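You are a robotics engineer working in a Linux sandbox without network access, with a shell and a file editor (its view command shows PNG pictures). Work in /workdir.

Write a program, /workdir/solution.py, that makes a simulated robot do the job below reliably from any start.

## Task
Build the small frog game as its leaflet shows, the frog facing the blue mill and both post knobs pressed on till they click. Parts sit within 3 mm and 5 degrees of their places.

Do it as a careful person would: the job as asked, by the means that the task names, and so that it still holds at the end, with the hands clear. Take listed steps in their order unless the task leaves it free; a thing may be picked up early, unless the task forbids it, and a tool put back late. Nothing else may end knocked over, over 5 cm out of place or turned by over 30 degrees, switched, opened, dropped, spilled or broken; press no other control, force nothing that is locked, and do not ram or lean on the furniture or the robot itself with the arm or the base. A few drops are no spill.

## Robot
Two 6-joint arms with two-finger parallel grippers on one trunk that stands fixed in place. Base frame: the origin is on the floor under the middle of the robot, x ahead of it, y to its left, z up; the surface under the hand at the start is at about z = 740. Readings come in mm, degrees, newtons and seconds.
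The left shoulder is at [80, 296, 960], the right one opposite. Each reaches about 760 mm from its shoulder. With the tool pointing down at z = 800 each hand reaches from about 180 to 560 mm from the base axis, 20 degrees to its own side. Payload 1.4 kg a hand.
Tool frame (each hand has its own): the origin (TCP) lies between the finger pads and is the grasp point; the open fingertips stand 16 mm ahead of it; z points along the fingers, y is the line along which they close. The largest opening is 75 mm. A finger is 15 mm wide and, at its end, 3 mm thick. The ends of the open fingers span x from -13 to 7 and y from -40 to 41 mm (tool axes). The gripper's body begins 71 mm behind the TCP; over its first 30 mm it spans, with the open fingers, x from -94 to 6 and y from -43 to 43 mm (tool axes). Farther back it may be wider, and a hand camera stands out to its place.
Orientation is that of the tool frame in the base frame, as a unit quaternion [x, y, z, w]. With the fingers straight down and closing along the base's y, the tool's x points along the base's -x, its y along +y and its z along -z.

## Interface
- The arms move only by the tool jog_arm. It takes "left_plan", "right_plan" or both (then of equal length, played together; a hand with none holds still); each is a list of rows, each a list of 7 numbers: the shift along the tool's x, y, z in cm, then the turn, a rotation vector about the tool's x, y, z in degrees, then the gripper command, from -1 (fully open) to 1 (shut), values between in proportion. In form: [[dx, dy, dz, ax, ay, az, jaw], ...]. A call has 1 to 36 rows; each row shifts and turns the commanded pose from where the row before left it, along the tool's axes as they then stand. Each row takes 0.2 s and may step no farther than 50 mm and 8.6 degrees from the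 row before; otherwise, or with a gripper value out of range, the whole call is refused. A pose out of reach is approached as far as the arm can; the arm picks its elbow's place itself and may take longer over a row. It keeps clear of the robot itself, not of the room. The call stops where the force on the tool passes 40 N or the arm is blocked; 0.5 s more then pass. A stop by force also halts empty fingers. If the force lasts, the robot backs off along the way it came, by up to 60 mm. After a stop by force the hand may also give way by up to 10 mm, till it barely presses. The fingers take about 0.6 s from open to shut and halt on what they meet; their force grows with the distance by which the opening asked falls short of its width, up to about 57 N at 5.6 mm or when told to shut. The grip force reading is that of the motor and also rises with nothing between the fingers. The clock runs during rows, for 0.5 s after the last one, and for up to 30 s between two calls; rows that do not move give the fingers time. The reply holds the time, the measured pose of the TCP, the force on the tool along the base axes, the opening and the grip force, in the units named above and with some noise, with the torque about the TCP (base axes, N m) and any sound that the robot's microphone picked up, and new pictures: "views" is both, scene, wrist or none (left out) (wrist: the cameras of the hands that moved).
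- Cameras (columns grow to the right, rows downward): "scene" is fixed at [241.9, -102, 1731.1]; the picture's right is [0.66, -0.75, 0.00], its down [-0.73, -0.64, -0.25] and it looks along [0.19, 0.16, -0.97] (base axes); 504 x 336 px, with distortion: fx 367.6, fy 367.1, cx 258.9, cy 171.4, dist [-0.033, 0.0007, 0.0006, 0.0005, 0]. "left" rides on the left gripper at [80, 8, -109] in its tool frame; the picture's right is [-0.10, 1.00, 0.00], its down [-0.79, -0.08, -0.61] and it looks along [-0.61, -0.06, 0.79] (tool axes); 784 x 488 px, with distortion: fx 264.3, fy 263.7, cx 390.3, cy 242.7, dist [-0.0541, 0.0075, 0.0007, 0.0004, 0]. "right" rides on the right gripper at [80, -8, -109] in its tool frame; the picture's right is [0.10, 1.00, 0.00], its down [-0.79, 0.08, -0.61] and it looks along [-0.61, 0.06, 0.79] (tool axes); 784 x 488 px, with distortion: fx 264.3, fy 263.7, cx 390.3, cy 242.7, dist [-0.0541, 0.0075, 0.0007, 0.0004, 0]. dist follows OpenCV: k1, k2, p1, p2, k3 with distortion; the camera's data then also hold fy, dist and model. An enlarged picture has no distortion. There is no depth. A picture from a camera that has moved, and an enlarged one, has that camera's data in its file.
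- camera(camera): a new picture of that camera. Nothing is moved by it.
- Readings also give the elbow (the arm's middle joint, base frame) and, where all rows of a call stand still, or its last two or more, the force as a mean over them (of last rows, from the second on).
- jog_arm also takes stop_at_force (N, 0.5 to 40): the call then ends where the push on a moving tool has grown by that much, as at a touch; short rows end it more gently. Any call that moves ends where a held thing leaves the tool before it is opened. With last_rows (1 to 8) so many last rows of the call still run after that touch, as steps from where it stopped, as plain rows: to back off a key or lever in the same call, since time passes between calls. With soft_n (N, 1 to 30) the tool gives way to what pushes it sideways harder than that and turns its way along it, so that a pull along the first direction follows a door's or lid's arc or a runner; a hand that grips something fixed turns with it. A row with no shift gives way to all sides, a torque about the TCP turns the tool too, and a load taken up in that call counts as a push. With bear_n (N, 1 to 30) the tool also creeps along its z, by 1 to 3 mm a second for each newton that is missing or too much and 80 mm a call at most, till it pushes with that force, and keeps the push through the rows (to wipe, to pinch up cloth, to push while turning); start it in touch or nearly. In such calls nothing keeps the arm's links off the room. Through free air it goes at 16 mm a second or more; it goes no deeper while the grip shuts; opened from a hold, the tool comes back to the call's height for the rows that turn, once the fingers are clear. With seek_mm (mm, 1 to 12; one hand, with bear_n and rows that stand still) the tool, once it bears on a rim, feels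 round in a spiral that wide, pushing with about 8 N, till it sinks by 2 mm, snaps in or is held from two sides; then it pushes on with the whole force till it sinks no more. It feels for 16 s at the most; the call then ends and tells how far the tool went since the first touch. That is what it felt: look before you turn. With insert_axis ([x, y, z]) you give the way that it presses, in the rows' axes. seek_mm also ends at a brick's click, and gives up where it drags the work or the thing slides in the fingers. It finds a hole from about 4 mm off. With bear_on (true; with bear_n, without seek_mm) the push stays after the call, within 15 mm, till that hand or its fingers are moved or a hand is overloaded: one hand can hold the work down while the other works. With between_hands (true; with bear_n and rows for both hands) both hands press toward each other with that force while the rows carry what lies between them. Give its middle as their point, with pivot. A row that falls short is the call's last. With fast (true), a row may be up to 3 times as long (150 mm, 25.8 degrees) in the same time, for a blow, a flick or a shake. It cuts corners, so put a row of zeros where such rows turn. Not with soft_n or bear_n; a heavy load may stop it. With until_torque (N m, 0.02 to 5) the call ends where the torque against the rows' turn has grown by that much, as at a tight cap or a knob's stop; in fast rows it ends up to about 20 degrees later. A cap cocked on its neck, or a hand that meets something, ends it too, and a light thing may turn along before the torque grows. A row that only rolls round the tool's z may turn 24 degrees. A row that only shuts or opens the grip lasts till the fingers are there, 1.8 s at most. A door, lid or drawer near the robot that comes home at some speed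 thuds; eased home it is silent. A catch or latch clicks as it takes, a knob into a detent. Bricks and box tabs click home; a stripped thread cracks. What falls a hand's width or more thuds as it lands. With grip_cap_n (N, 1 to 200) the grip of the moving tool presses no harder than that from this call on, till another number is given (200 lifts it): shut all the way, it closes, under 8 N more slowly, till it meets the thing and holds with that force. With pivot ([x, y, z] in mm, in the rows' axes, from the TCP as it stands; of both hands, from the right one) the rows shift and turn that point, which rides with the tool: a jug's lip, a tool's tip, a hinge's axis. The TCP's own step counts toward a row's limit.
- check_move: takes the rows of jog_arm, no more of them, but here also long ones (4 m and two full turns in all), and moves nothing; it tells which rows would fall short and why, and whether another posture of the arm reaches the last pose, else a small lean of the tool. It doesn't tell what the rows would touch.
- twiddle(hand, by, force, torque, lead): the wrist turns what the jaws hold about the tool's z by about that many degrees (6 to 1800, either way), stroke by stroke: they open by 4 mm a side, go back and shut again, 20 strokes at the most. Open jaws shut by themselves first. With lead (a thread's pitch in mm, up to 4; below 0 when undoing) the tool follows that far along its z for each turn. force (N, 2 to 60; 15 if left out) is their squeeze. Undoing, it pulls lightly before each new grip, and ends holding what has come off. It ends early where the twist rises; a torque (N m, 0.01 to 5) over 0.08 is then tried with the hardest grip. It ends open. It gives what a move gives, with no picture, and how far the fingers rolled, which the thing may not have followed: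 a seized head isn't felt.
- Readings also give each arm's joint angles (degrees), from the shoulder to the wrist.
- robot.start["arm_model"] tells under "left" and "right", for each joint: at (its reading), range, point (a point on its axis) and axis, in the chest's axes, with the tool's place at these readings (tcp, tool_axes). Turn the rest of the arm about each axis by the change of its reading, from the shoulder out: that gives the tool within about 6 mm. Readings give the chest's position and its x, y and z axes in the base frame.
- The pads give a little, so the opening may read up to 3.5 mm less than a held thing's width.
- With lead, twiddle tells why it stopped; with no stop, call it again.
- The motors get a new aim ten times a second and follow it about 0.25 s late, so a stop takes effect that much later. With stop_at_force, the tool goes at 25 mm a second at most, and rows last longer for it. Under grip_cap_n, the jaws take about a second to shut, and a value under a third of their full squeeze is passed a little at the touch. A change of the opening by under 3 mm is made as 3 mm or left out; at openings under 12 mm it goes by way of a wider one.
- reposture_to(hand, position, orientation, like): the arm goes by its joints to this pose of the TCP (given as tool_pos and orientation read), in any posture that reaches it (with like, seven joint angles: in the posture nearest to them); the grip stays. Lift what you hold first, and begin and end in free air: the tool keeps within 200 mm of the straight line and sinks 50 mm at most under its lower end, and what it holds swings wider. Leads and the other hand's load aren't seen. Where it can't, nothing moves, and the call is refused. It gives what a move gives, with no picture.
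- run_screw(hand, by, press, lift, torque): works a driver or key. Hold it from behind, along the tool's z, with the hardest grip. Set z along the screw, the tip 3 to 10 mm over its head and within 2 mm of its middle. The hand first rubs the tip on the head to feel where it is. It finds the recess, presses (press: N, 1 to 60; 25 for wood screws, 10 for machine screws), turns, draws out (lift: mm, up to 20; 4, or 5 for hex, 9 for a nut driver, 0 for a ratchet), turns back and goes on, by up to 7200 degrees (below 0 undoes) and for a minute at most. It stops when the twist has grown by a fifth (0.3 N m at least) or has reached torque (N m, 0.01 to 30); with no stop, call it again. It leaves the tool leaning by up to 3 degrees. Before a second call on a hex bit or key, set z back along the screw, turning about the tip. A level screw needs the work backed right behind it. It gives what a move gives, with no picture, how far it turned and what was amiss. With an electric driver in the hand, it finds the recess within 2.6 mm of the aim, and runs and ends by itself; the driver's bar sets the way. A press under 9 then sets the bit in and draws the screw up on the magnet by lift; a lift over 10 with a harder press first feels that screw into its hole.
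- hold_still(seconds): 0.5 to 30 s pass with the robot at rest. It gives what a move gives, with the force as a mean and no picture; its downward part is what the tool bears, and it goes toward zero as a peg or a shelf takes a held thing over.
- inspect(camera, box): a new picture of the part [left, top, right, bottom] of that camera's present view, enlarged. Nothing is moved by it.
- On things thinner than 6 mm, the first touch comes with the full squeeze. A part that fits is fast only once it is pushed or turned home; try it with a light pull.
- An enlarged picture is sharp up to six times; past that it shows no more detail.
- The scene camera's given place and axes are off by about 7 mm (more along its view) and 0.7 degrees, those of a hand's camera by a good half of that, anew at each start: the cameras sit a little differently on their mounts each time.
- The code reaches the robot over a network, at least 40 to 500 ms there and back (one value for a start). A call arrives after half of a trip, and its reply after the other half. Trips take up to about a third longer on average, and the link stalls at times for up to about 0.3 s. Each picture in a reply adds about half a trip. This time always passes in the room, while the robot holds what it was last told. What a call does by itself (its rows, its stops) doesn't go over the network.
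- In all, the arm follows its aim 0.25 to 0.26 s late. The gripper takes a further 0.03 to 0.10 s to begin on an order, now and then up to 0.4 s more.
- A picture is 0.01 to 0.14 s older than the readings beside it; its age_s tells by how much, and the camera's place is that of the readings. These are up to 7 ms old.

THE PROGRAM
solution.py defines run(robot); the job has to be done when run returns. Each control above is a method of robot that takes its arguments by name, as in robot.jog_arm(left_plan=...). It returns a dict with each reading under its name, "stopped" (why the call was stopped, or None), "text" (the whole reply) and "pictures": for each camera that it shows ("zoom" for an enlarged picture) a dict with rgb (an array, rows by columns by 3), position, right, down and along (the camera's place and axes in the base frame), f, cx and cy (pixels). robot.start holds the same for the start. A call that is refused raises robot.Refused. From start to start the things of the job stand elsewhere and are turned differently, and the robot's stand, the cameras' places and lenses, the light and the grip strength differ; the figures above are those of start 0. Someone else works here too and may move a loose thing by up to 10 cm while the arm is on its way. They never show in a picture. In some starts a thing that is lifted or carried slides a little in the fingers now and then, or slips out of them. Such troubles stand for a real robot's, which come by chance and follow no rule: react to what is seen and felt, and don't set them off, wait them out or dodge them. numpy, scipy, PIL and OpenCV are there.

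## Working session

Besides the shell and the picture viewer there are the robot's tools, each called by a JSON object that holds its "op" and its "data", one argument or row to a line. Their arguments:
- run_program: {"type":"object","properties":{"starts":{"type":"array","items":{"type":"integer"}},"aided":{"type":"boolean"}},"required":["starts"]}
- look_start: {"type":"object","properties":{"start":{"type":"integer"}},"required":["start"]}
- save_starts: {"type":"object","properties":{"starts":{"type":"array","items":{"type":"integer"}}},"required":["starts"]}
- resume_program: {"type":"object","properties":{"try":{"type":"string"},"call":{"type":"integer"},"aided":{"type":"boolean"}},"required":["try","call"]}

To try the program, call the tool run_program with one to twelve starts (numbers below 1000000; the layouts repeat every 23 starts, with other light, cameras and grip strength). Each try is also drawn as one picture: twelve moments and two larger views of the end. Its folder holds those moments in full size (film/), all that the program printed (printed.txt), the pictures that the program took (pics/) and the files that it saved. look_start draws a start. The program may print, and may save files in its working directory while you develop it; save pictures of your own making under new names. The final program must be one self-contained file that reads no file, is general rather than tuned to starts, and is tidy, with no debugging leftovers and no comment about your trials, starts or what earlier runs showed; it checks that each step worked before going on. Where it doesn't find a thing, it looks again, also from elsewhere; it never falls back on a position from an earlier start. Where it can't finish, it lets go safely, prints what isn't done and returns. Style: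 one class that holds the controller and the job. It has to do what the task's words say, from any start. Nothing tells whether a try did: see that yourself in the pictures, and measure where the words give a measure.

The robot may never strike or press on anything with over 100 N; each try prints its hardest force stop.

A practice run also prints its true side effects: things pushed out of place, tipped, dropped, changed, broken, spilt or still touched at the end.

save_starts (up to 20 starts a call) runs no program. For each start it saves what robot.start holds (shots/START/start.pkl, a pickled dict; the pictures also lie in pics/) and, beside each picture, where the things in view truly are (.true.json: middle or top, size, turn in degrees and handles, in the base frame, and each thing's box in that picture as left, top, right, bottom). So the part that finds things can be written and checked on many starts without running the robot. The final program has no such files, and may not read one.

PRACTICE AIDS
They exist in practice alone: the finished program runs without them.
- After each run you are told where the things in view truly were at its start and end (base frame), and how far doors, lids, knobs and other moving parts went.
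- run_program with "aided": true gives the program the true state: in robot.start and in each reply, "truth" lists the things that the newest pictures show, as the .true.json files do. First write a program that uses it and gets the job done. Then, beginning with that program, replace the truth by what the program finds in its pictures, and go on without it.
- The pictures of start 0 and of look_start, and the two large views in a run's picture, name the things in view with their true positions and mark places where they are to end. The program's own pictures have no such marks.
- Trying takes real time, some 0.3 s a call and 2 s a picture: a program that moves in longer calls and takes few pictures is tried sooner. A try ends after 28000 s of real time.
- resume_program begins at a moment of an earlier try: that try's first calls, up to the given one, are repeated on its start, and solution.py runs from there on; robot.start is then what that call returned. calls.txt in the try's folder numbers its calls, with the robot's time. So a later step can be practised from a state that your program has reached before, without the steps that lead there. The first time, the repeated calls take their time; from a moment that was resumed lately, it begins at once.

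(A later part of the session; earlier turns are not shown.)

```bash
cd /workdir && cat src/d_vision.py src/e_arm.py src/f_find.py
```

```text
# ---------------------------------------------------------------- pictures

WOBBLE = 2.0        # mm by which views from different postures disagree
ROUGH = 0.2         # mm by which a model's edges may be off


def project(view, points):
    """Pixels of points that are given in the camera's frame."""
    xy = points[..., :2] / np.maximum(points[..., 2:], 1.0)
    if view.dist is not None:
        k1, k2, p1, p2 = view.dist[:4]
        x, y = xy[..., :1], xy[..., 1:]
        r2 = np.minimum(x * x + y * y, 5)
        xy = xy * (1 + k1 * r2 + k2 * r2 * r2) + np.concatenate(
            [2 * p1 * x * y + p2 * (r2 + 2 * x * x), p1 * (r2 + 2 * y * y) + 2 * p2 * x * y], -1)
    return xy * view.focal + view.centre


def rays_of(view, pixels):
    """Directions, in the camera's frame, that the pixels look along."""
    pixels = np.asarray(pixels, float)
    rays = np.concatenate([(pixels - view.centre) / view.focal, np.ones_like(pixels[..., :1])], -1)
    for _ in range(8):
        rays[..., :2] += (pixels - project(view, rays)) / view.focal
    return unit(rays)


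def within(view, pixels, margin=0):
    return ((pixels >= margin) & (pixels <= view.size - 1 - margin)).all(-1)


def sample(image, pixels):
    """The image's values at an array (n, m, 2) of pixels."""
    return cv2.remap(image, pixels.astype(np.float32), None, cv2.INTER_LINEAR, borderMode=cv2.BORDER_REPLICATE)


def ramp(value, low, high):
    return np.clip((value - low) / (high - low), 0, 1)


def likeness(rgb):
    """How well each colour of the kit fits each of these values, from 0 to 1, along a new last axis."""
    r, g, b = np.moveaxis(np.log(rgb + 5), -1, 0)
    warm, cold, light = r - g, b - g, rgb.max(-1)
    return np.stack([
        ramp(warm, -0.04, -0.16) * ramp(cold, 0.08, -0.04),
        ramp(warm, 0.42, 0.58) * ramp(cold, -0.58, -0.42),
        ramp(cold, -0.56, -0.78) * ramp(warm, 0.7, 0.52) * ramp(warm - 0.5 * cold, 0.05, 0.25),
        ramp(cold, 0.12, 0.25) * ramp(warm, -0.04, -0.15),
        ramp(warm, 0.16, 0.11) * ramp(warm, -0.08, -0.03) * ramp(cold, -0.5, -0.38) * ramp(cold, -0.03, -0.1) * ramp(light, 35, 65),
        ramp(warm, 0.1, 0.17) * ramp(warm, 0.5, 0.4) * ramp(cold, -0.72, -0.6) * ramp(cold, -0.12, -0.24),
        ramp(cold, -0.22, -0.12) * ramp(cold, 0.25, 0.15) * ramp(np.abs(warm), 0.2, 0.1) * ramp(light, 130, 90),
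        np.full_like(warm, 0.5)], -1)


def make_view(picture, balance=np.ones(3)):
    """The picture with its colours balanced. What is too bright to have a colour is taken for cream."""
    rgb = picture["rgb"].astype(np.float32) * np.float32(balance)
    glare = (ramp(picture["rgb"].max(-1), 235.0, 252.0) * ramp(picture["rgb"].min(-1), 170.0, 200.0))[..., None]
    rgb = np.float32(rgb + glare * (rgb[..., 1:2] * (1.03, 1.0, 0.82) - rgb))
    axes = np.c_[picture["right"], picture["down"], picture["along"]]
    return Record(rgb=cv2.GaussianBlur(rgb, (0, 0), 0.6), size=np.array(rgb.shape[1::-1]), dist=picture.get("dist"), wobble=WOBBLE,
                  focal=np.array([picture["f"], picture.get("fy", picture["f"])]),
                  centre=np.array([picture["cx"], picture["cy"]]),
                  camera=pose(picture["position"], Rotation.from_matrix(axes).as_matrix()))


def tied(view, seen, at):
    """The view, with its camera moved so that what it shows at the pose seen comes to lie at the other pose."""
    return Record(**{**vars(view), "camera": at @ inverse(seen) @ view.camera, "wobble": 0.4})


def visible_outline(view, model, at, others, count):
    """About so many outline points of the model, which lies at that pose in the camera's frame."""
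    eye = inverse(at)[:3, 3]
    pixel = max(norm(eye - model.middle) - model.radius / 2, 40) / view.focal[0]
    line = outline(model, eye, max(2 * pixel, 16 * model.radius / count))
    line.points, line.across = carry(at, line.points), line.across @ at[:3, :3].T
    keep = (line.points[:, 2] > 25) & within(view, project(view, line.points), 3)
    for other, other_at in others:
        back = inverse(other_at)
        keep[keep] = ~hidden(other, back[:3, 3], carry(back, line.points[keep]))
    return Record(**{key: value[keep] for key, value in vars(line).items()})


def find_edges(view, line, reach, inward):
    """For each outline point, the three best edges of the picture across it, within reach pixels.

    inward is what an edge counts that has the model's colour on both sides.
    """
    pixels = project(view, line.points)
    along = project(view, line.points + 0.05 * unit(np.cross(line.points, line.across))) - pixels
    normals = unit(along[:, ::-1] * (1, -1))
    normals *= np.sign((normals * (project(view, line.points + 0.05 * line.across) - pixels)).sum(1))[:, None]
    stride = max(0.5, reach / 16)
    side = int(np.ceil(2.0 / stride))
    steps = np.arange(-int(reach / stride) - side - 1, int(reach / stride) + side + 2) * stride
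    track = pixels[:, None] + steps[None, :, None] * normals[:, None]
    profile = sum(sample(view.rgb, track + k * unit(along)[:, None]) for k in (-1, 0, 1)) / 3
    slope = ndimage.gaussian_filter1d(profile, max(0.7, 0.6 / stride), axis=1, order=1, mode="nearest")
    slope = np.sqrt((slope ** 2).sum(2) + 2 * slope.var(2) * 3)[:, side:-side]
    inner, outer = profile[:, :-2 * side], profile[:, 2 * side:]
    contrast = np.log(outer + 12) - np.log(inner + 12)
    strength = np.sqrt((contrast ** 2).mean(2) + 3 * contrast.var(2))
    rows = np.arange(len(pixels))
    like_in, like_out = likeness(inner)[rows, :, line.colour], likeness(outer)[rows, :, line.colour]
    kind = line.kind[:, None]
    fits = np.where(kind == 1, like_in * (1 - (1 - inward) * like_out), np.where(
        kind == 2, like_in * (contrast.mean(2) < 0), inward * np.minimum(like_in, like_out)))
    weight = (strength ** 2 / (strength ** 2 + 0.12 ** 2) * (0.1 * inward + fits))[:, 1:-1]
    before, here, after = slope[:, :-2], slope[:, 1:-1], slope[:, 2:]
    weight *= (here > before) & (here >= after) & (here > 0.25 * ndimage.maximum_filter1d(here, 2 * side + 1, axis=1))
    places = steps[side + 1:-side - 1] + stride * np.clip(0.5 * (after - before) / (2 * here - before - after + 1e-6), -0.5, 0.5)
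    best = np.argsort(-weight, 1)[:, :3]
    return Record(pixels=pixels, normals=normals, places=np.take_along_axis(places, best, 1),
                  weights=np.take_along_axis(weight, best, 1))


def match_edges(view, points, edges, origin, swell, spread):
    """Misses (pixels), weights and the misses' slopes with respect to a shift and turn about the origin."""
    pixels = project(view, points)
    misses = edges.places - (((pixels - edges.pixels) * edges.normals).sum(1) + swell)[:, None]
    weights = edges.weights / (1 + (misses / spread) ** 2) ** 2
    pick = np.arange(len(points)), weights.argmax(1)
    slopes = np.stack([((project(view, points + 0.01 * axis) - pixels) * edges.normals).sum(1) * 100 for axis in (X, Y, Z)], 1)
    return misses[pick], weights[pick], np.c_[slopes, np.radians(np.cross(points - origin, slopes))]


def fit(model, start, sights, slack, doubt=(30.0, 20.0), count=500, by_last=False):
    """Refines the model's pose on the edges in the sights, each (view, camera's pose, other models and poses).

    slack is how far (mm) the start may be off; doubt is how firmly it is kept (mm and degrees, or a
    6 x 6 information matrix). The model may be a little too stout or slim, and each of several cameras a little
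    out of place; by_last takes the last one's place for exact. The result tells how well the outline matched.
    """
    size = 7 + 3 * len(sights)
    exact = [(by_last or len(sights) == 1) and norm(camera[:3, 3] - sights[-1][1][:3, 3]) < 0.5 for _, camera, _ in sights]
    prior = np.diag(np.r_[np.ones(6), ROUGH, np.repeat(np.where(exact, 1e-3, [view.wobble for view, _, _ in sights]), 3)] ** -2.0)
    prior[:6, :6] = np.diag(np.repeat(doubt, 3) ** -2.0) if np.ndim(doubt) == 1 else doubt
    middle = pose(model.middle)
    at, swell, nudges = start @ middle, 0.0, np.zeros((len(sights), 3))
    finest = min(norm(at[:3, 3] - camera[:3, 3]) / view.focal[0] for view, camera, _ in sights)
    rounds = [slack * 0.45 ** k for k in range(8) if slack * 0.45 ** k > 3 * finest] + [3 * finest]
    for reach in rounds:
        found = []
        for k, (view, camera, others) in enumerate(sights):
            back = inverse(camera)
            here = back @ pose(nudges[k]) @ at
            line = visible_outline(view, model, here @ inverse(middle), [(m, back @ p) for m, p in others],
                                   count if reach == rounds[-1] else count // 2)
            if len(line.points) > 3:
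                scale = view.focal[0] / norm(here[:3, 3])
                edges = find_edges(view, line, max(3.0, reach * scale), 0.4 - 0.35 * ramp(reach, 1.0, 3.0))
                found.append((k, view, back, carry(inverse(here), line.points), edges, scale, line.kind > 0))
        if not found:
            return Record(pose=start, score=0.0, share=0.0, points=0)
        for narrow in (0.6, 0.45, 0.3, 0.22):
            information, pull, matched, total = np.zeros((size, size)), np.zeros(size), 0.0, 0
            for k, view, back, points, edges, scale, contour in found:
                here, spread = back @ pose(nudges[k]) @ at, max(3.0, reach * scale) * narrow
                misses, weights, slopes = match_edges(view, carry(here, points), edges, here[:3, 3], swell * scale * contour, spread)
                slopes = (slopes.reshape(-1, 2, 3) @ back[:3, :3]).reshape(-1, 6)
                slopes = np.c_[slopes, scale * contour, np.kron(np.eye(len(sights))[k], slopes[:, :3])]
                trust = weights / (spread ** 2 + (ROUGH * scale) ** 2) * min(0.5, 40 / len(points))
                information += slopes.T @ (slopes * trust[:, None])
                pull += slopes.T @ (misses * trust)
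                matched += np.minimum(2.5 * weights, 1)[contour].sum()
                total += contour.sum()
            step = np.linalg.solve(information + prior, pull + prior @ np.r_[offset(at, start @ middle), -swell, -nudges.ravel()])
            at, swell, nudges = moved(at, step[:6]), swell + step[6], nudges + step[7:].reshape(-1, 3)
    return Record(pose=at @ inverse(middle), score=matched, share=matched / max(total, 1), points=total)


def best_fit(model, starts, *how):
    """The fit, from one of the starts, that matches the most edges."""
    return max((fit(model, start, *how) for start in starts), key=lambda result: result.score)
# ---------------------------------------------------------------- arms

HANDS = ("left", "right")
SHOULDER = {"left": np.array([60.0, 300.0, 960.0]), "right": np.array([60.0, -300.0, 960.0])}
UPPER, FORE, WRIST, BEND = 264.0, 252.3, 74.0, 13.77
LINKS = np.array([(20, 0, 0), (0, 0, UPPER), (0, 0, FORE), (0, 0, WRIST), (0, 0, 0), (44, 0, 166.3)], float)
AXES = np.array([Z, Y, Y, Y, X, Z])
LOWEST = np.array([-140, -60, 8, BEND - 88, -88, -118])
HIGHEST = np.array([140, 118, 140, BEND + 88, 88, 118])
PLAY = np.array([0.15, 0.04, 0, 0, 0.05, 0.03])       # degrees by which a link trails its motor
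GIVE = np.array([0, 0.05, 0.1, 0.3, 0.8, 0.3])        # degrees for each N m
WEIGHTS = ((1, (0, 0, 150), 11.8), (2, (0, 0, 140), 8.8), (3, (0, 0, 50), 3.9), (5, (10, 0, 50), 9.8))     # link, where, N
MOST_SLIP = 8.0     # degrees of a joint that an error of the arm's footing can amount to
TRUNK = np.array([(167, 411, 849), (30, 288, 1022)])        # the outer corners of the robot's two blocks
BULK = ((2, 0 * Z, 90), (2, 85 * Z, 90), (2, 170 * Z, 90), (3, 0 * Z, 42), (4, 0 * Z, 42),
        (6, (-44, 0, -90), 77), (6, (70, -8, -109), 27), (6, (70, 8, -109), 27), (6, (-5, 0, -10), 44))


def chain(hand, joints):
    """The frames of the six links, each at its joint, and then of the tool, for any stack of joint angles."""
    frames, end = [], pose(SHOULDER[hand])
    for axis, link, angle in zip(AXES, LINKS, np.moveaxis(np.radians(joints), -1, 0)):
        cross, angle = np.cross(np.eye(3), axis), np.asarray(angle)[..., None, None]
        frames.append(end @ pose(axes=np.eye(3) + np.sin(angle) * cross + (1 - np.cos(angle)) * cross @ cross))
        end = frames[-1] @ pose(link)
    return frames + [end]


def tool_at(hand, joints):
    return chain(hand, joints)[-1]


def joints_for(hand, tool):
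    """Joint angles that give the tool poses; NaN where the arm is too short."""
    x, z = tool[..., :3, 0], tool[..., :3, 2]
    wrist = carry(tool, -LINKS[5]) - SHOULDER[hand]
    swing = np.arctan2(wrist[..., 1], wrist[..., 0])
    out, side = (np.stack([np.cos(a), np.sin(a), 0 * a], -1) for a in (swing, swing + np.pi / 2))
    pitch = np.arctan2((z * out).sum(-1), z[..., 2]) % (2 * np.pi)
    level = np.cos(pitch)[..., None] * out - np.sin(pitch)[..., None] * Z
    r, h = norm(wrist[..., :2]) - LINKS[0, 0] - WRIST * np.sin(pitch), wrist[..., 2] - WRIST * np.cos(pitch)
    cosine = (r * r + h * h - UPPER ** 2 - FORE ** 2) / (2 * UPPER * FORE)
    elbow = np.arccos(np.where(np.abs(cosine) < 1, cosine, np.nan))
    lift = np.arctan2(r, h) - np.arctan2(FORE * np.sin(elbow), UPPER + FORE * np.cos(elbow))
    return np.degrees(np.stack([swing, lift, elbow, pitch - lift - elbow, -np.arcsin(np.clip((z * side).sum(-1), -1, 1)),
                                np.arctan2((x * np.cross(z, level)).sum(-1), (x * level).sum(-1))], -1))


def bulk_of(hand, joints):
    """The middles of the balls round the arm."""
    frames = chain(hand, joints)
    return np.stack([carry(frames[link], point) for link, point, _ in BULK], -2)


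def leeway(hand, joints):
    """How many degrees the joints are inside their ranges and short of bringing the arm to the trunk.

    A nearly straight elbow gains little reach for a degree.
    """
    margins = np.array(np.nan_to_num(np.minimum((joints - LOWEST) * (1, 1, 0.4, 1, 1, 1), HIGHEST - joints), nan=-99).min(-1))
    points = bulk_of(hand, joints[margins > -3])
    points[..., 1] = np.abs(points[..., 1])
    rooms = norm(np.maximum(points[..., None, :] - TRUNK, 0)).min(-1) - [radius for _, _, radius in BULK]
    margins[margins > -3] = np.minimum(margins[margins > -3], (rooms.min(-1) - 7) / 2.5)
    return margins


def slip(hand, errors, joints):
    """By how much the joints' true angles exceed their readings.

    The errors are those of the joints' zeros and of the arm's footing. The links also give under their own weight.
    """
    frames = np.stack(chain(hand, joints), -3)
    axes, origins = (frames[..., :6, :3, :3] @ AXES[..., None])[..., 0], frames[..., :3, 3]
    torques = sum(np.cross(carry(frames[..., link, :, :], middle)[..., None, :] - origins[..., :6, :], -Z * newtons / 1000)
                  * (np.arange(6) <= link)[:, None] for link, middle, newtons in WEIGHTS)
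    slopes = np.concatenate([np.radians(np.cross(axes, origins[..., 6:, :] - origins[..., :6, :])), axes], -1)
    shift = errors[6:9] + np.radians(np.cross(errors[9:12], origins[..., 6, :] - SHOULDER[hand]))
    twist = np.concatenate(np.broadcast_arrays(shift, errors[9:12]), -1)
< truncated 84 characters >
    footing *= MOST_SLIP / np.maximum(np.abs(footing).max(-1), MOST_SLIP)[..., None]
    return errors[:6] + footing + (torques * axes).sum(-1) * GIVE


def true_tool(hand, errors, joints):
    """Where the tool is at these joint readings."""
    return tool_at(hand, joints + slip(hand, errors, joints))


def readings_for(hand, errors, tool, rounds=4):
    """The joint readings at which the tool truly has these poses."""
    true = joints_for(hand, tool)
    readings = true - errors[:6]
    near = ((readings > LOWEST - MOST_SLIP) & (readings < HIGHEST + MOST_SLIP)).all(-1)
    for _ in range(rounds):
        readings[near] = true[near] - slip(hand, errors, readings[near])
    return readings


def ease(hand, errors, tools, lift, least=0.8):
    """What it costs the arm to be at each tool pose, to back off from it and to lift from it; infinite where it cannot.

    Joints near their ends cost more, and so does a leaning tool.
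    """
    margins = np.full(tools.shape[:-2], 99.0)
    for outer, inner in ((pose(lift * Z), np.eye(4)), (np.eye(4), np.eye(4)), (np.eye(4), BACK)):
        good = margins > least
        margins[good] = np.minimum(margins[good], leeway(hand, readings_for(hand, errors, outer @ tools[good] @ inner, 1)))
    costs = 2.5 * ramp(margins, 13, 2.5) ** 2 + 7 * ramp(margins, 2.5, 0) + 1.2 * (1 + tools[..., 2, 2])
    return np.where(margins > least, costs, np.inf)


def room_between(joints):
    """The room between the two arms, with the joint angles given by hand."""
    left, right = (bulk_of(hand, joints[hand]) for hand in HANDS)
    return norm(left[..., :, None, :] - right[..., None, :, :]).min((-1, -2)) - 130
# ---------------------------------------------------------------- finding things

TURNS = Rotation.random(12000, random_state=0).as_matrix()


def sheet(view, model, at, grow=0):
    """A mask of the pixels that the model covers; it lies at that pose in the camera's frame."""
    mask = np.zeros(view.rgb.shape[:2], np.uint8)
    for piece in model.pieces:
        points = carry(at, piece.points)
        if points[:, 2].max() > 20:
            pixels = np.clip(project(view, points), -4000, 4000)
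            cv2.fillConvexPoly(mask, cv2.convexHull(np.int32(np.round(pixels))), 1)
    return cv2.dilate(mask, np.ones((2 * grow + 1,) * 2, np.uint8))


def grey_balance(view, tool):
    """Gains for the three colours that make the grey fingers look grey and the scene of middling brightness."""
    mask = sheet(view, shape(fingers(WIDEST, FINGER[:3])), inverse(view.camera) @ tool)
    grey = np.median(view.rgb[cv2.erode(mask, np.ones((25, 25), np.uint8)) > 0] + 2, 0)
    return grey[1] / grey * np.clip(95 / np.median(view.rgb[:200, :, 1]), 0.7, 2.2)


def uncovered(view, covers):
    """A mask of the pixels that neither the hand nor one of these models, each with its pose, covers."""
    mask = view.free.copy()
    for model, at in covers:
        mask[sheet(view, model, inverse(view.camera) @ at, 2) > 0] = 0
    return mask


def table_grid(cell):
    """Points over the part of the table that the arms can reach, as an array (x, y, 3)."""
    return np.stack(np.meshgrid(np.arange(140, 780, cell), np.arange(-540, 540, cell), [TABLE], indexing="ij"), -1)[:, :, 0]


def votes(views, maps, masks, points):
    """The mean of the views' maps at the points, and by how many views each point is seen."""
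    total, count = 0.0, 0.0
    for view, values, mask in zip(views, maps, masks):
        inside = carry(inverse(view.camera), points)
        pixels = project(view, inside)
        seen = within(view, pixels, 2) & (inside[..., 2] > 0.45 * norm(inside)) & (norm(inside) < 620)
        seen = seen * sample(mask, pixels)
        total, count = total + seen * sample(values, pixels), count + seen
    return total / np.maximum(count, 1e-6), count


def colour_map(view, colour, scale=1.0):
    """Where the view, of so many pixels to the mm, shows the colour. Cream has to be lighter than what lies round it, holes darker."""
    values = np.ascontiguousarray(view.like[..., colour])
    light = view.rgb[..., 1] + 5
    if colour == CREAM:
        return values * ramp(light / cv2.morphologyEx(light, cv2.MORPH_OPEN, np.ones((int(22 * scale) * 2 + 1,) * 2)), 1.2, 1.55)
    if colour == DARK:
        return ramp(light / cv2.morphologyEx(light, cv2.MORPH_CLOSE, np.ones((19, 19))), 0.75, 0.4)
    return values


def standing_poses(model, views, covers, count):
    """Upright poses on the table at which the model's level slices, each (colour, z), best match the views."""
    cell = 4.0
    grid = table_grid(cell)
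    side = np.arange(-int(model.radius / cell) - 4, int(model.radius / cell) + 5) * cell
    patch = np.stack(np.meshgrid(side, side, [0.0], indexing="ij"), -1)[:, :, 0]
    masks = [uncovered(view, covers) for view in views]
    scores, yaws = 0.0, np.arange(0, 360 // len(model.same), 3)
    for colour, z in model.slices:
        mean, seen = votes(views, [colour_map(view, colour) for view in views], masks, grid + z * Z)
        if colour == DARK:
            depth = norm(patch[:, :, None, :2] - model.holes).min(-1) - 4
        else:
            depth = depth_in([p for p in model.pieces if p.colour == colour], patch + z * Z)
        inside, beside = ramp(depth, 2, -2), (depth > 5) & (depth < 17)
        stamp = np.float32(inside / inside.sum() - beside / beside.sum())
        middle = (len(side) - 1) / 2
        scores = scores + np.array([
            cv2.filter2D(np.float32((mean - 0.2) * np.minimum(seen / min(len(views), 2), 1)), -1,
                         cv2.warpAffine(stamp, cv2.getRotationMatrix2D((middle, middle), float(yaw), 1), stamp.shape),
                         borderType=cv2.BORDER_CONSTANT) for yaw in yaws])
    peaks = np.argwhere(scores == ndimage.maximum_filter(scores, (9, 7, 7), mode="wrap"))
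    peaks = peaks[np.argsort(-scores[tuple(peaks.T)])[:count]]
    return [pose(grid[i, j], turn(yaws[k] * Z)) for k, i, j in peaks]


def colour_spots(views, colour, covers, floor, region):
    """Points a little above the floor's height, in the region of the table's grid, at which the views agree on the colour.

    Each comes with its strength.
    """
    grid = table_grid(4.0) + floor * Z
    maps, masks = [colour_map(view, colour) for view in views], [uncovered(view, covers) for view in views]
    heights, scores = (6, 15, 26, 38), []
    for z in heights:
        mean, seen = votes(views, maps, masks, grid + z * Z)
        scores.append(ndimage.gaussian_filter(mean * ramp(seen, 0.9, 2) * seen / (seen + 0.5), 1.2) * region(grid))
    best = np.max(scores, 0)
    spots = []
    for i, j in sorted(np.argwhere((best == ndimage.maximum_filter(best, 5)) & (best > 0.2)), key=lambda p: -best[tuple(p)]):
        point = grid[i, j] + heights[np.argmax([score[i, j] for score in scores])] * Z
        if all(norm(point - other) > 34 for other, _ in spots):
            spots.append((point, best[i, j]))
    return spots


def blob_at(sight, colour, point, radius, covers):
    """The patch of the colour that the sight shows within the radius of the point, and which pixels are open to view."""
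    view, camera, others = sight
    inside = carry(inverse(camera), point)
    scale = view.focal[0] * norm(inside) / inside[2] ** 2
    middle = np.int32(project(view, inside)).tolist()
    near, far = (cv2.circle(np.zeros(view.rgb.shape[:2], np.uint8), middle, int(r * scale), 1, -1) for r in (radius / 4, radius))
    coarse = np.stack(np.meshgrid(*[np.arange(3.5, size, 8) for size in view.size]), -1)
    points = carry(camera, rays_of(view, coarse.reshape(-1, 2)) * (norm(inside) - 12))
    behind = np.any([hidden(model, carry(inverse(at), camera[:3, 3]), carry(inverse(at), points)) for model, at in others], 0)
    open_ = np.uint8(uncovered(view, covers)) & (1 - cv2.resize(np.uint8(behind).reshape(coarse.shape[:2]), view.size.tolist()))
    mask = np.uint8(cv2.GaussianBlur(colour_map(view, colour, scale), (0, 0), 0.4 * scale) > 0.45) & far & open_
    _, labels = cv2.connectedComponents(cv2.dilate(mask, np.ones((int(3 * scale) + 1,) * 2)))
    touching = np.bincount(labels[(near & mask) > 0], minlength=2)
    mask &= np.isin(labels, np.flatnonzero(touching > max(0.15 * touching.max(), 12 * scale ** 2)))
    return Record(view=view, camera=camera, mask=mask, open=open_, scale=scale)


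def tangent_planes(blob):
    """Planes through the camera that touch the blob where it is open to view: unit normals and offsets."""
    pixels = cv2.convexHull(cv2.findNonZero(blob.mask))[:, 0]
    rays = rays_of(blob.view, pixels) @ blob.camera[:3, :3].T
    middle = unit(rays.mean(0))
    first = unit(np.cross(middle, blob.camera[:3, 1]))
    ways = ring(1, 16) @ [first, np.cross(middle, first)]
    spans = (rays @ ways.T) / (rays @ middle)[:, None]
    free = cv2.erode(blob.open, np.ones((11, 11)), borderValue=0)[tuple(pixels[spans.argmax(0)].T[::-1])] > 0
    normals = unit(ways - spans.max(0)[:, None] * middle)[free]
    return normals, normals @ blob.camera[:3, 3]


def poses_within(model, blobs, near, turns, count):
    """The poses, among these turns, in which the model best fills the blobs."""
    planes = [tangent_planes(blob) for blob in blobs]
    normals, offsets = (np.concatenate(column) for column in zip(*planes))
    if len(normals) < 5:
        return []
    slopes = np.c_[normals, block_diag(*[normal for normal, _ in planes])]
    coloured = np.vstack([piece.points for piece in model.pieces if piece.colour == model.colour_of])
    size, corners = slopes.shape[1], np.float32(coloured[ConvexHull(coloured).vertices] - model.middle)
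    prior = np.diag(np.r_[[0.004] * 3, [WOBBLE ** -2] * (size - 3)])
    wanted = offsets - normals @ near - np.stack([(np.float32(normal @ turns) @ corners.T).max(1) for normal in normals], 1)
    weights = np.ones_like(wanted)
    for _ in range(3):
        shifts = np.linalg.solve((weights @ (slopes[:, :, None] * slopes[:, None]).reshape(-1, size * size)).reshape(-1, size, size)
                                 + prior, ((weights * wanted) @ slopes)[..., None])[..., 0]
        misses = wanted - shifts @ slopes.T
        weights = 1 / (1 + (misses / 2) ** 2)
    costs = np.log1p((misses / 1.5) ** 2).mean(1)
    best = np.argsort(costs)[:600]
    poses, costs, shifts = pose(near + shifts[best, :3], turns[best]) @ pose(-model.middle), costs[best], shifts[best]
    for k, blob in enumerate(blobs, 1):
        outside = cv2.distanceTransform(blob.open - blob.mask, cv2.DIST_L2, 3) / blob.scale
        points = carry(inverse(blob.camera) @ pose(shifts[:, 3 * k:3 * k + 3]) @ poses, model.skin[::len(model.skin) // 250 + 1])
        costs = costs + 3 * np.log1p(sample(outside, project(blob.view, points)) ** 2).mean(1) / len(blobs)
    chosen = []
    for k in np.argsort(costs):
        if len(chosen) < count and all(apart(poses[k], poses[j] @ model.same)[1].min() > 22 for j in chosen):
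            chosen.append(k)
    return list(poses[chosen])


def overlap(model, at, blob):
    """How well the model, at that pose, covers the blob and no more, from 0 to 1."""
    drawn = sheet(blob.view, model, inverse(blob.camera) @ at) & blob.open
    return (drawn & blob.mask).sum() / max((drawn | blob.mask).sum(), 1)


def recognise(model, point, blobs, sights, things):
    """The model's best fit to the blobs at the point, in any attitude; its merit tells how good that is.

    It should neither sink into the table nor float over it and the things.
    """
    level = np.array([turn(yaw * Z) @ turn(rest) for yaw in range(0, 360, 6) for rest, _ in model.rests])
    resting = poses_within(model, blobs, point, level, 3) + [pose(point - model.middle)]
    starts = poses_within(model, blobs, point, TURNS, 5) + resting + [settled(model, at, 30) for at in resting]
    results = [fit(model, start, sights, 6, count=300) for start in starts]
    for result in results:
        skin = carry(result.pose, model.skin)
        height = skin[:, 2].min() - TABLE
        afloat = min([height] + [distance_to(thing.model, carry(inverse(thing.pose), skin)).min() for thing in things])
        cover = np.mean([overlap(model, result.pose, blob) for blob in blobs])
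        result.merit = result.share * (0.3 + cover) / (1 + max(-height - 6, afloat - 6, 0) / 8)
    return max(results, key=lambda result: result.merit)


def shifted_to_match(view, model, at, reach):
    """The pose swung about the camera, by up to reach pixels, so that its outline best parts its colours from the rest."""
    line = visible_outline(view, model, inverse(view.camera) @ at, view.hand, 300)
    keep = (line.kind == 1) & (line.colour != PLAIN)
    if keep.sum() < 5:
        return at
    pixels, colours = project(view, line.points[keep]), line.colour[keep]
    normals = unit(project(view, line.points[keep] + 0.05 * line.across[keep]) - pixels)
    shifts = np.array(list(itertools.product(np.linspace(-reach, reach, 31), repeat=2)))
    inner, outer = (np.clip(pixels + shifts[:, None] + k * max(1, reach / 30) * normals, 0, view.size - 1).astype(int) for k in (-1.5, 2.5))
    gains = (view.like[inner[..., 1], inner[..., 0], colours] - view.like[outer[..., 1], outer[..., 0], colours]).sum(1)
    before, after = rays_of(view, pixels.mean(0) + [(0, 0), shifts[gains.argmax()]])
    return view.camera @ spin(np.degrees(np.cross(before, after))) @ inverse(view.camera) @ at


def levelled(at):
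    """The nearest pose that stands upright on the table."""
    return pose((*at[:2, 3], TABLE), turn(heading(at) * Z))


def settled(model, at, reach=5):
    """The pose, set on the table if the model is within reach of it."""
    height = carry(at, model.corners)[:, 2].min() - TABLE
    return raised(at, -height) if height < reach else at


def in_place(kind, at, place, within_mm):
    """Whether a part at that pose is at the place. The mill may be turned about its axle."""
    model = KIT[kind]
    lean = np.degrees(norm(at[:3, 0] - place[:3, 0] if kind == "mill" else at[:3, 2] - place[:3, 2]))
    turned = at[:3, 0] @ place[:3, 0] < 0.9
    return norm(carry(at, model.middle) - carry(place, model.middle)) < within_mm and lean < 5 and not turned


def gap_between(thing, other):
    return distance_to(other.model, carry(inverse(other.pose) @ thing.pose, thing.model.skin)).min()


def bare_table(views, things):
    """A mask, over the table's grid, of the wood that shows between the things and on which nothing unknown stands."""
    grid = table_grid(4.0)
    covers = [(thing.model, thing.pose) for thing in things]
    wood, seen = votes(views, [ramp(view.like[..., WOOD], 0, 0.3) for view in views], [uncovered(view, covers) for view in views], grid)
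    feet = np.vstack([carry(thing.pose, thing.model.corners) for thing in things])
    inside = ((grid[..., :2] > feet[:, :2].min(0)) & (grid[..., :2] < feet[:, :2].max(0))).all(-1)
    return inside & (ndimage.median_filter(np.where(seen < 0.5, 1, wood), 5) > 0.3)
```

```bash
cd /workdir && cat src/g_robot.py
```

```text
# ---------------------------------------------------------------- the controller and the job

FRICTION = np.array([0.19, 0.65, 0.48, 0.32, 0.29, 0.24])   # degrees by which a moving joint trails its aim
PARKED = {"left": np.array([12.0, -12, 100, 80, 0, 0]), "right": np.array([-12.0, -12, 100, 80, 0, 0])}
HOVER = 5.0         # mm over its first touch at which a part is lined up
STANDING = np.diag(np.array([6, 6, 2.5, 2, 2, 4]) ** -2.0)   # how well the pose of a part on the map is known
MOVED = 14.0        # mm by which the base has to seem off its place to count as moved
MOST_PULL = 100.0   # mm by which the base may be drawn nearer
REGRIP = 4.0        # what putting a part down and taking it anew costs in a plan


class Trouble(Exception):
    """A step did not work."""


class FrogGame:
    """Drives the two arms, keeps a map of the table and builds the game."""

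    def __init__(self, robot):
        self.robot = robot
        self.random = np.random.default_rng(0)
        self.things = []
        self.base = None
        self.bare = None
        self.lost_at = np.array([400.0, 0.0, TABLE])
        self.clicked = False
        self.setbacks = 0
        self.pulled = 0.0
        self.sightings = []
        self.base_moves = []
        self.arms = {hand: Record(name=hand, errors=np.zeros(18), bias=np.zeros(6), sense=np.zeros(6), adrift=True,
                                  jaw=-1.0, held=None, grip=None, width=0.0, lookouts=None) for hand in HANDS}
        self.note(robot.start)
        for arm in self.arms.values():
            view = make_view(robot.start["pictures"][arm.name])
            arm.other = self.arms[HANDS[arm.name == "left"]]
            arm.aim, arm.balance = arm.read, grey_balance(view, arm.read)
            arm.told_mount = arm.mount = inverse(arm.read) @ view.camera

    # ------------------------------------------------------------ moving

    def note(self, reply):
        """Takes the readings of a reply."""
        self.reply = reply
        for hand, arm in self.arms.items():
            if hand + "_tool_pos" in reply:
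                arm.gap, arm.force, arm.angles = (reply[hand + name] for name in ("_finger_gap", "_ft_force", "_joint angles"))
                self.follow(arm, pose(reply[hand + "_tool_pos"], Rotation.from_quat(reply[hand + "_orientation"]).as_matrix()))

    def follow(self, arm, read):
        """Takes a reading of the tool's pose."""
        arm.read, arm.joints = read, joints_for(arm.name, read) - arm.sense * PLAY
        if arm.held:
            arm.held.pose = self.tool(arm) @ arm.grip

    def tool(self, arm, joints=None):
        """The tool's true pose."""
        return true_tool(arm.name, arm.errors, arm.joints if joints is None else joints)

    def joints(self, arm, tools):
        return readings_for(arm.name, arm.errors, tools)

    def check_reach(self, arm, joints):
        if leeway(arm.name, joints).min() < -2:
            raise Trouble("the %s arm does not reach" % arm.name)

    def play(self, arm, path, **options):
        """Leads the joints through the path, a row a step, aiming ahead by their friction. Tells whether it ran to its end."""
        turned_at, aims = arm.joints, []
        for joints in path:
            moving = np.abs(joints - turned_at) > 0.1
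            arm.sense = np.where(moving, np.sign(joints - turned_at), arm.sense)
            turned_at = np.where(moving, joints, turned_at)
            aims.append(tool_at(arm.name, joints + arm.bias + arm.sense * (FRICTION + PLAY)))
        return self.aim_at(arm, aims, **options)

    def aim_at(self, arm, aims, **options):
        """Leads the robot's aim through these poses. Tells whether it ran to its end."""
        rows = []
        for aim in aims:
            count = int(max(np.array(apart(arm.aim, aim)) / (48, 8.3))) + 1
            for goal in between(arm.aim, aim, np.arange(1, count + 1) / count):
                step, arm.aim = inverse(arm.aim) @ goal, goal
                rows.append([*(step[:3, 3] / 10).tolist(), *turn_of(step).tolist(), arm.jaw])
        for first in range(0, len(rows), 36):
            if not self.jog(arm, rows[first:first + 36], **options):
                return False
        return True

    def jog(self, arm, rows, **options):
        self.note(self.robot.jog_arm(**{arm.name + "_plan": rows}, **options))
        self.clicked |= any(sound in str(self.reply.get("heard")) for sound in ("snap", "click"))
        if self.reply["stopped"] or "out of reach" in self.reply["text"]:
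            arm.aim, arm.adrift, arm.sense = arm.read, True, np.zeros(6)
            if arm.held and "left the tool" in self.reply["text"]:
                self.lose(arm.held, "has slipped out of the fingers")
            return False
        return True

    def anchor(self, arm):
        """After a stop the robot's aim is not known exactly: sets it anew, to where the arm stands."""
        if arm.adrift:
            try:
                aim = arm.read
                self.note(self.robot.reposture_to(hand=arm.name, position=aim[:3, 3].tolist(), like=list(arm.angles),
                                                  orientation=Rotation.from_matrix(aim[:3, :3]).as_quat().tolist()))
                arm.aim, arm.adrift, arm.sense = aim, False, np.zeros(6)
            except self.robot.Refused:
                pass

    def learn_bias(self, arm, wanted, rate):
        arm.bias = np.clip(arm.bias + rate * (wanted - arm.joints), -1.5, 1.5)

    def set_gap(self, arm, gap):
        arm.jaw = float(np.clip(1 - 2 * gap / WIDEST, -1, 1))
        self.jog(arm, [[0, 0, 0, 0, 0, 0, arm.jaw]] * 2)

    # ------------------------------------------------------------ keeping clear

    def others(self, *things):
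        return [other for other in self.things if all(other is not thing for thing in things)]

    def room(self, balls, things, beyond=16.0):
        """The least room between each set of balls (..., n, 4) and the things, the table and the trunk, up to beyond."""
        columns = np.ascontiguousarray(balls.reshape(-1, 4).T)
        x, y, z, radii = columns
        to_trunk = np.hypot(np.maximum(x - TRUNK[0, 0], 0), np.maximum(z - TRUNK[0, 2], 0))
        room = np.minimum(np.minimum(z - TABLE, to_trunk), beyond + radii)
        lows, highs = columns[:3] - (radii + beyond), columns[:3] + (radii + beyond)
        lowest, highest = lows.min(1), highs.max(1)
        for thing in things:
            corners = carry(thing.pose, thing.model.corners)
            low, high = corners.min(0), corners.max(0)
            if (low < highest).all() and (high > lowest).all():
                near = np.flatnonzero(lows[2] < high[2])
                for k in range(2):
                    near = near[(lows[k, near] < high[k]) & (highs[k, near] > low[k])]
                room[near] = np.minimum(room[near], distance_to(thing.model, carry(inverse(thing.pose), columns[:3, near].T)))
        return (room - radii).reshape(balls.shape[:-1]).min(-1)

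    def hand_room(self, tools, gap, things, beyond=16.0):
        """The least room round the hand at each of many poses."""
        return np.concatenate([self.room(hand_at(tools[k:k + 150], gap), things, beyond) for k in range(0, len(tools), 150)])

    def room_on(self, arm, joints, gap=None):
        """The least room round the arm and its load at each of these postures, also while the fingers go to that gap."""
        load = carry(arm.grip, arm.held.model.skin[::2]) if arm.held else None
        gaps = [arm.gap] if gap is None else np.linspace(arm.gap, gap, 3)
        balls = np.concatenate([hand_at(self.tool(arm, joints), between_fingers, load) for between_fingers in gaps], -2)
        return np.minimum(self.room(balls, self.others(arm.held)), room_between({arm.name: joints, arm.other.name: arm.other.joints}))

    def steps(self, arm, corners, length):
        """Postures along straight joint moves through the corners, so many mm (or a sixth as many degrees) apart."""
        fine = np.vstack([np.linspace(a, b, 40)[:-1] for a, b in zip(corners, corners[1:])] + [corners[-1]])
        tools = tool_at(arm.name, fine)
        far, angle = apart(tools[:-1], tools[1:])
        way = np.r_[0, np.cumsum(np.maximum(far, 6 * angle) + 1e-6)]
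        marks = np.linspace(0, way[-1], int(way[-1] / length) + 2)
        return np.stack([np.interp(marks, way, column) for column in fine.T], 1), marks

    def route(self, arm, goal):
        """Corners of a short joint path to the goal that keeps clear of everything."""
        start = arm.joints
        ends = np.minimum(self.room_on(arm, np.array([start, goal])), 14) - 1.5

        def clear(corners):
            path, marks = self.steps(arm, corners, 9)
            needed = np.minimum(14, np.minimum(ends[0] + 0.12 * marks, ends[1] + 0.12 * (marks[-1] - marks)))
            return (leeway(arm.name, path) > min(0, *leeway(arm.name, path[[0, -1]])) - 0.5).all() and all(
                (self.room_on(arm, path[k::4]) >= needed[k::4]).all() for k in range(min(4, len(path))))

        def above(joints, height):
            risen = self.joints(arm, raised(self.tool(arm, joints), height))
            return risen if leeway(arm.name, risen) > 0 else joints + height * np.array([0, -0.2, 0.12, 0.04, 0, 0])

        heights = sorted(itertools.product((0, 30, 70, 120, 180), repeat=2), key=sum)
        options = [[start, above(start, a), above(goal, b), goal] for a, b in heights]
        for _ in range(150):
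            a, b = self.random.uniform(10, 180, 2)
            wander = self.random.normal(size=(2, 6)) * (5, 4, 4, 5, 8, 10)
            options.append([start, above(start, a) + wander[0] * a / 120, above(goal, b) + wander[1] * b / 120, goal])
        for corners in options:
            if clear(corners):
                return corners
        return None

    def travel(self, arm, goal):
        """Takes the arm to these joint readings through free air."""
        self.check_reach(arm, goal)
        self.anchor(arm)
        if room_between({arm.name: goal, arm.other.name: arm.other.joints}) < 25 and goal is not PARKED[arm.name]:
            self.park(arm.other)
        corners = self.route(arm, goal)
        if corners is None:
            if goal is PARKED[arm.name] or not self.park(arm.other):
                raise Trouble("no clear way for the %s arm" % arm.name)
            return self.travel(arm, goal)
        path, _ = self.steps(arm, corners, 30 if arm.held else 40)
        path = np.vstack([path[:1] + (path[1] - path[0]) / 3, path[1:-1], path[-1:] + (path[-2] - path[-1]) / 4, path[-1:]])
        if not self.play(arm, path):
            raise Trouble("the %s arm was stopped on its way" % arm.name)
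        self.learn_bias(arm, goal, 0.25)

    def park(self, arm):
        """Takes the arm out of the way; tells whether it had to move."""
        away = np.abs(arm.joints - PARKED[arm.name]).max() > 5
        if away:
            self.travel(arm, PARKED[arm.name])
        return away

    def glide(self, arm, goals, step=7.0, **options):
        """Takes the tool through the poses in straight lines, so many mm a row. Tells whether it was not stopped."""
        self.anchor(arm)
        tools = [self.tool(arm)]
        for goal in goals:
            count = int(max(np.array(apart(tools[-1], goal)) / (step, 2.5))) + 1
            tools += list(between(tools[-1], goal, np.arange(1, count + 1) / count))
        path = self.joints(arm, np.array(tools[1:]))
        self.check_reach(arm, path)
        return self.play(arm, path, **options)

    def home_in(self, arm, goal, way, points, tolerance):
        """Brings the tool to the pose along the way, again and again till the points, in its frame, are in line with their places."""
        for attempt in range(4):
            if not self.glide(arm, [moved(goal, np.r_[-7 * way, 0, 0, 0]), goal], 5):
                raise Trouble("the %s hand was stopped" % arm.name)
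            self.learn_bias(arm, self.joints(arm, goal), 0.6)
            misses = carry(self.tool(arm), points) - carry(goal, points)
            if norm(np.cross(misses, way)).max() < tolerance * (1 + attempt / 4) and np.abs(misses @ way).max() < 3:
                return

    def nudge(self, arm, step, focus, wiggle):
        """Shifts and turns the aim by the step, about a point of the tool, and then leads it round a level circle that wide."""
        path = self.joints(arm, moved(self.tool(arm) @ pose(focus), [0 * step, step]) @ pose(-focus))
        self.check_reach(arm, path[1:])
        reads, motors = tool_at(arm.name, path), joints_for(arm.name, arm.read)
        circle = [(*point, 0) for point in ring(wiggle, 8) if wiggle] + [0 * Z]
        self.aim_at(arm, pose(circle) @ reads[1] @ inverse(reads[0]) @ arm.aim)
        arm.sense = np.clip(arm.sense + (joints_for(arm.name, arm.read) - motors) / np.maximum(PLAY, 0.1), -1, 1)
        self.follow(arm, arm.read)

    def relax(self, arm):
        """Takes the arm's aim back to where it stands, so that it presses on nothing."""
        self.anchor(arm)
        arm.sense = np.zeros(6)
        self.play(arm, np.array([arm.joints]))

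    # ------------------------------------------------------------ looking

    def view_of(self, arm, picture):
        view = make_view(picture, arm.balance)
        self.follow(arm, view.camera @ inverse(arm.told_mount))
        view.arm, view.joints, view.camera = arm, arm.joints, self.camera(arm, arm.joints)
        view.hand = [(gripper(round(arm.gap)), inverse(self.mount(arm)))]
        view.other_hand = [(gripper(round(arm.other.gap)), self.tool(arm.other))]
        view.like = likeness(view.rgb)
        view.free = np.float32(1 - sheet(view, *view.hand[0], 3))
        return view

    def mount(self, arm, errors=None):
        return arm.mount @ moved(np.eye(4), (arm.errors if errors is None else errors)[12:])

    def camera(self, arm, joints, errors=None):
        """The camera's true pose."""
        errors = arm.errors if errors is None else errors
        return true_tool(arm.name, errors, joints) @ self.mount(arm, errors)

    def see(self, arm):
        arm.view = self.view_of(arm, self.robot.camera(camera=arm.name)["pictures"][arm.name])
        return arm.view

    def zoom(self, arm, point, radius):
        """An enlarged picture of a ball round the point."""
        inside = carry(inverse(self.camera(arm, arm.joints)), point)
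        wide = arm.view
        half = np.clip(radius * wide.focal[0] * norm(inside) / max(inside[2], 30) ** 2, 41, 240) * wide.size / wide.size[1]
        middle = np.clip(project(wide, inside), half, wide.size - half)
        box = [int(value) for value in (*(middle - half), *(middle + half))]
        return self.view_of(arm, self.robot.inspect(camera=arm.name, box=box)["pictures"]["zoom"])

    def sight(self, view, *but):
        """The view, its camera's pose and all that may hide something in it."""
        others = [(model, view.camera @ at) for model, at in view.hand]
        return view, view.camera, others + view.other_hand + [(thing.model, thing.pose) for thing in self.others(*but)]

    def calibrate_mount(self, arm):
        """Finds the camera's place on the hand from the open fingers' outline."""
        self.see(arm)
        model = shape(fingers(arm.gap, FINGER[:3]))
        sights = [(self.zoom(arm, carry(self.tool(arm), (0, 0, -10)), 48), arm.mount, [])]
        starts = [pose((x, y, x * 0.7)) for x in (-7, 0, 7) for y in (-7, 0, 7)]
        rough = max((fit(model, start, sights, 10, (10, 0.4), 500) for start in starts), key=lambda result: result.share)
        if rough.share > 0.25:
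            arm.mount = inverse(fit(model, pose(rough.pose[:3, 3]), sights, 3, (8, 0.4), 900).pose) @ arm.mount

    def explain(self, moves):
        """The arms' errors and the base's places that best explain its sightings, if it was moved before these of them."""
        columns = {key: np.array([vars(s)[key] for s in self.sightings]) for key in vars(self.sightings[0])}
        sightings = Record(**columns, place=np.searchsorted(moves, np.arange(len(self.sightings)), "right"))
        groups = [(arm, rows_of(sightings, sightings.hand == hand)) for hand, arm in self.arms.items() if hand in sightings.hand]
        doubt = np.r_[[1.3, 1, 1, 2.5, 2.5, 2.5], [12, 7, 5, 0.6, 1.2, 1.0], [1, 1, 1, 0.4, 0.4, 0.4]]
        middle, split = pose(60 * Z), 18 * len(groups)

        def bases(values):
            places = values[split:].reshape(-1, 3)
            return pose(np.c_[places[:, :2], np.full(len(places), TABLE)], turn(places[:, 2:] * Z))

        def misses(values):
            out = []
            for (arm, group), errors in zip(groups, values[:split].reshape(-1, 18)):
                seen = self.camera(arm, group.joints, errors) @ group.seen
                out += [(offset(bases(values)[group.place] @ middle, seen @ middle) / np.repeat((0.6, 0.15), 3)).ravel(), errors / doubt]
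            return np.concatenate(out)

        firsts = [self.camera(self.arms[s.hand], s.joints) @ s.seen for s in (self.sightings[k] for k in [0, *moves])]
        start = np.r_[np.ravel([arm.errors for arm, _ in groups]), np.ravel([(*at[:2, 3], heading(at)) for at in firsts])]
        solution = least_squares(misses, start, loss="soft_l1", f_scale=2.0, x_scale="jac", max_nfev=14)
        return Record(moves=moves, cost=solution.cost + 60 * len(moves), base=bases(solution.x)[-1],
                      errors=list(zip([arm for arm, _ in groups], solution.x[:split].reshape(-1, 18))))

    def calibrate(self, view):
        """Uses the base in this view to calibrate the arms, allowing for its having been moved."""
        at = self.find_base(view)
        if at is None:
            return
        self.base = self.base or self.add("base", at)
        self.sightings.append(Record(hand=view.arm.name, joints=view.joints, seen=inverse(view.camera) @ at))
        stories = [self.base_moves]
        if self.base_moves:
            stories.append(self.base_moves[:-1])
        if apart(at, self.base.pose)[0] > 12:
            stories.append(self.base_moves + [len(self.sightings) - 1])
        best = min(map(self.explain, stories), key=lambda story: story.cost)
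        for arm, errors in best.errors:
            arm.errors = errors
        self.base_moves, self.base.pose = best.moves, best.base
        self.misfit = best.cost  # DEV

    def move_base(self, at):
        for thing in self.things:
            if thing.seat is not None:
                thing.pose = at @ inverse(self.base.pose) @ thing.pose
        self.base.pose = at

    def add(self, kind, at):
        self.things.append(Record(kind=kind, model=KIT[kind], pose=at, seat=None))
        return self.things[-1]

    def built(self, views):
        """One model of the base and the parts that sit firmly on it, and the sights of it in these views."""
        parts = [thing for thing in self.things if thing.seat is not None and thing.kind not in ("frog", "mill")]
        return assembly(tuple(sorted((part.kind, part.seat) for part in parts))), [self.sight(view, self.base, *parts) for view in views]

    def find_base(self, view):
        """The base's pose as this view has it, or None."""
        model, sights = self.built([view])
        for known in (True, False) if self.base else (False,):
            starts = [self.base.pose] if known else standing_poses(KIT["base"], [view], [], 4)
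            best = max((fit(model, guess, sights, 20, (20, 2 if known else 20)) for at in starts
                        for guess in (at, shifted_to_match(view, model, at, 30))), key=lambda result: result.score * result.share)
            expected = self.base and apart(best.pose, self.base.pose)[0] < MOVED
            if best.points > (70 if expected else 150) and best.share > (0.25 if expected else 0.36):
                return fit(model, best.pose, sights, 4, (20, 3), 1500).pose
        return None

    def lookouts(self, arm):
        """Postures high over the table from which the camera looks down."""
        if arm.lookouts is None:
            joints = self.random.uniform((-65, -15, 16, 5, -45, -110), (65, 72, 125, 96, 45, 110), (90000, 6))
            tools = tool_at(arm.name, joints)
            points = carry(tools, [(0, 62, -68), (0, -62, -68), (-94, 62, -68), (-94, -62, -68), (0, 41, 16), (0, -41, 16), (95, 0, -110)])
            lowest = points[..., 2].min(1)
            good = (lowest > TABLE + 185) & (lowest < TABLE + 290) & (tools[:, 2, 2] < -0.65)
            good &= (points[..., 0].min(1) > 150) & (points[..., 0].max(1) < 650) & (np.abs(points[..., 1]).max(1) < 480)
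            arm.lookouts = joints[good & (leeway(arm.name, joints) > 3)][:2500]
        return arm.lookouts

    def seen_from(self, arm, joints, points):
        """How well each point shows from each posture, from 0 to 1, and the directions in which it is seen."""
        cameras = self.camera(arm, joints)
        inside = carry(inverse(cameras), points)
        pixels = project(arm.view, inside)
        free = sample(cv2.erode(arm.view.free, np.ones((25, 25), np.uint8)), pixels) * within(arm.view, pixels, 35) * (inside[..., 2] > 80)
        ways = unit(points - cameras[:, None, :3, 3])
        return free * ramp(norm(inside), 560, 300) * ramp(-ways[..., 2], 0.45, 0.8), ways

    def tour(self, points, times, most=8, arms=None, elbow=180):
        """Moves from lookout to lookout till each point has been seen so many times, from different sides.

        At each it yields the arm and how well each point shows from there. The elbow is bent by so many degrees at most.
        """
        lacking, earlier = np.full(len(points), float(times)), []
        for _ in range(most):
            best = None
            for arm in arms or self.arms.values():
                joints = self.lookouts(arm)[self.lookouts(arm)[:, 2] < elbow]
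                quality, ways = self.seen_from(arm, joints, points)
                gains = np.minimum(quality, lacking)
                for old_quality, old_ways in earlier:
                    gains *= 1 - np.minimum(2 * old_quality, 0.9) * ramp((ways * old_ways).sum(-1), 0.85, 0.97)
                gains = gains.sum(1) * (1 - 0.002 * np.abs(joints - arm.joints).max(1))
                for k in np.argsort(-gains)[:25]:
                    eye = self.camera(arm, joints[k])[:3, 3]
                    shown = ~np.any([hidden(t.model, carry(inverse(t.pose), eye), carry(inverse(t.pose), points))
                                     for t in self.things if t.model.radius > 80 and t.pose[2, 2] > 0.9] + [quality[k] == 0], 0)
                    gain = gains[k] * (quality[k] * lacking * shown).sum() / max((quality[k] * lacking).sum(), 1e-6)
                    if best is None or gain > best[0]:
                        best = gain, arm, joints[k], quality[k] * shown, ways[k]
            gain, arm, joints, quality, ways = best
            if gain < 0.15:
                return
            self.travel(arm, joints)
            useful = quality * (lacking > 0.1)
            lacking = np.maximum(lacking - np.minimum(2 * quality, 1), 0)
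            earlier.append((quality, ways))
            yield arm, useful

    def survey(self):
        """Calibrates both arms on the base and returns wide views of the whole table."""
        views = []
        grid = table_grid(50).reshape(-1, 3)
        for arm in self.arms.values():
            self.travel(arm, PARKED[arm.name] + (0, 10, -10, -15, 0, 0))
            self.calibrate_mount(arm)
        for arm in self.arms.values():
            self.park(arm.other)
            side = grid[(grid[:, 0] > 180) & (grid[:, 0] < 720) & (np.abs(grid[:, 1] - SHOULDER[arm.name][1] * 0.6) < 290)]
            for _ in self.tour(side, 3, most=6, arms=[arm]):
                views.append(self.see(arm))
                self.calibrate(views[-1])
            if self.base is None:
                continue
            corners = carry(self.base.pose, [(x, y, DECK + 35) for x in (-70, 70) for y in (-70, 50)])
            for count, elbow in ((6, 180), (8, 28)):
                lacking = max(count - sum(s.hand == arm.name for s in self.sightings), 2)
                for _ in self.tour(corners, lacking, lacking, [arm], elbow):
                    views.append(self.see(arm))
                    self.calibrate(views[-1])
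        if self.base is None:
            raise Trouble("the base is not in sight")
        for view in views:
            view.camera = self.camera(view.arm, view.joints)
        return views
```

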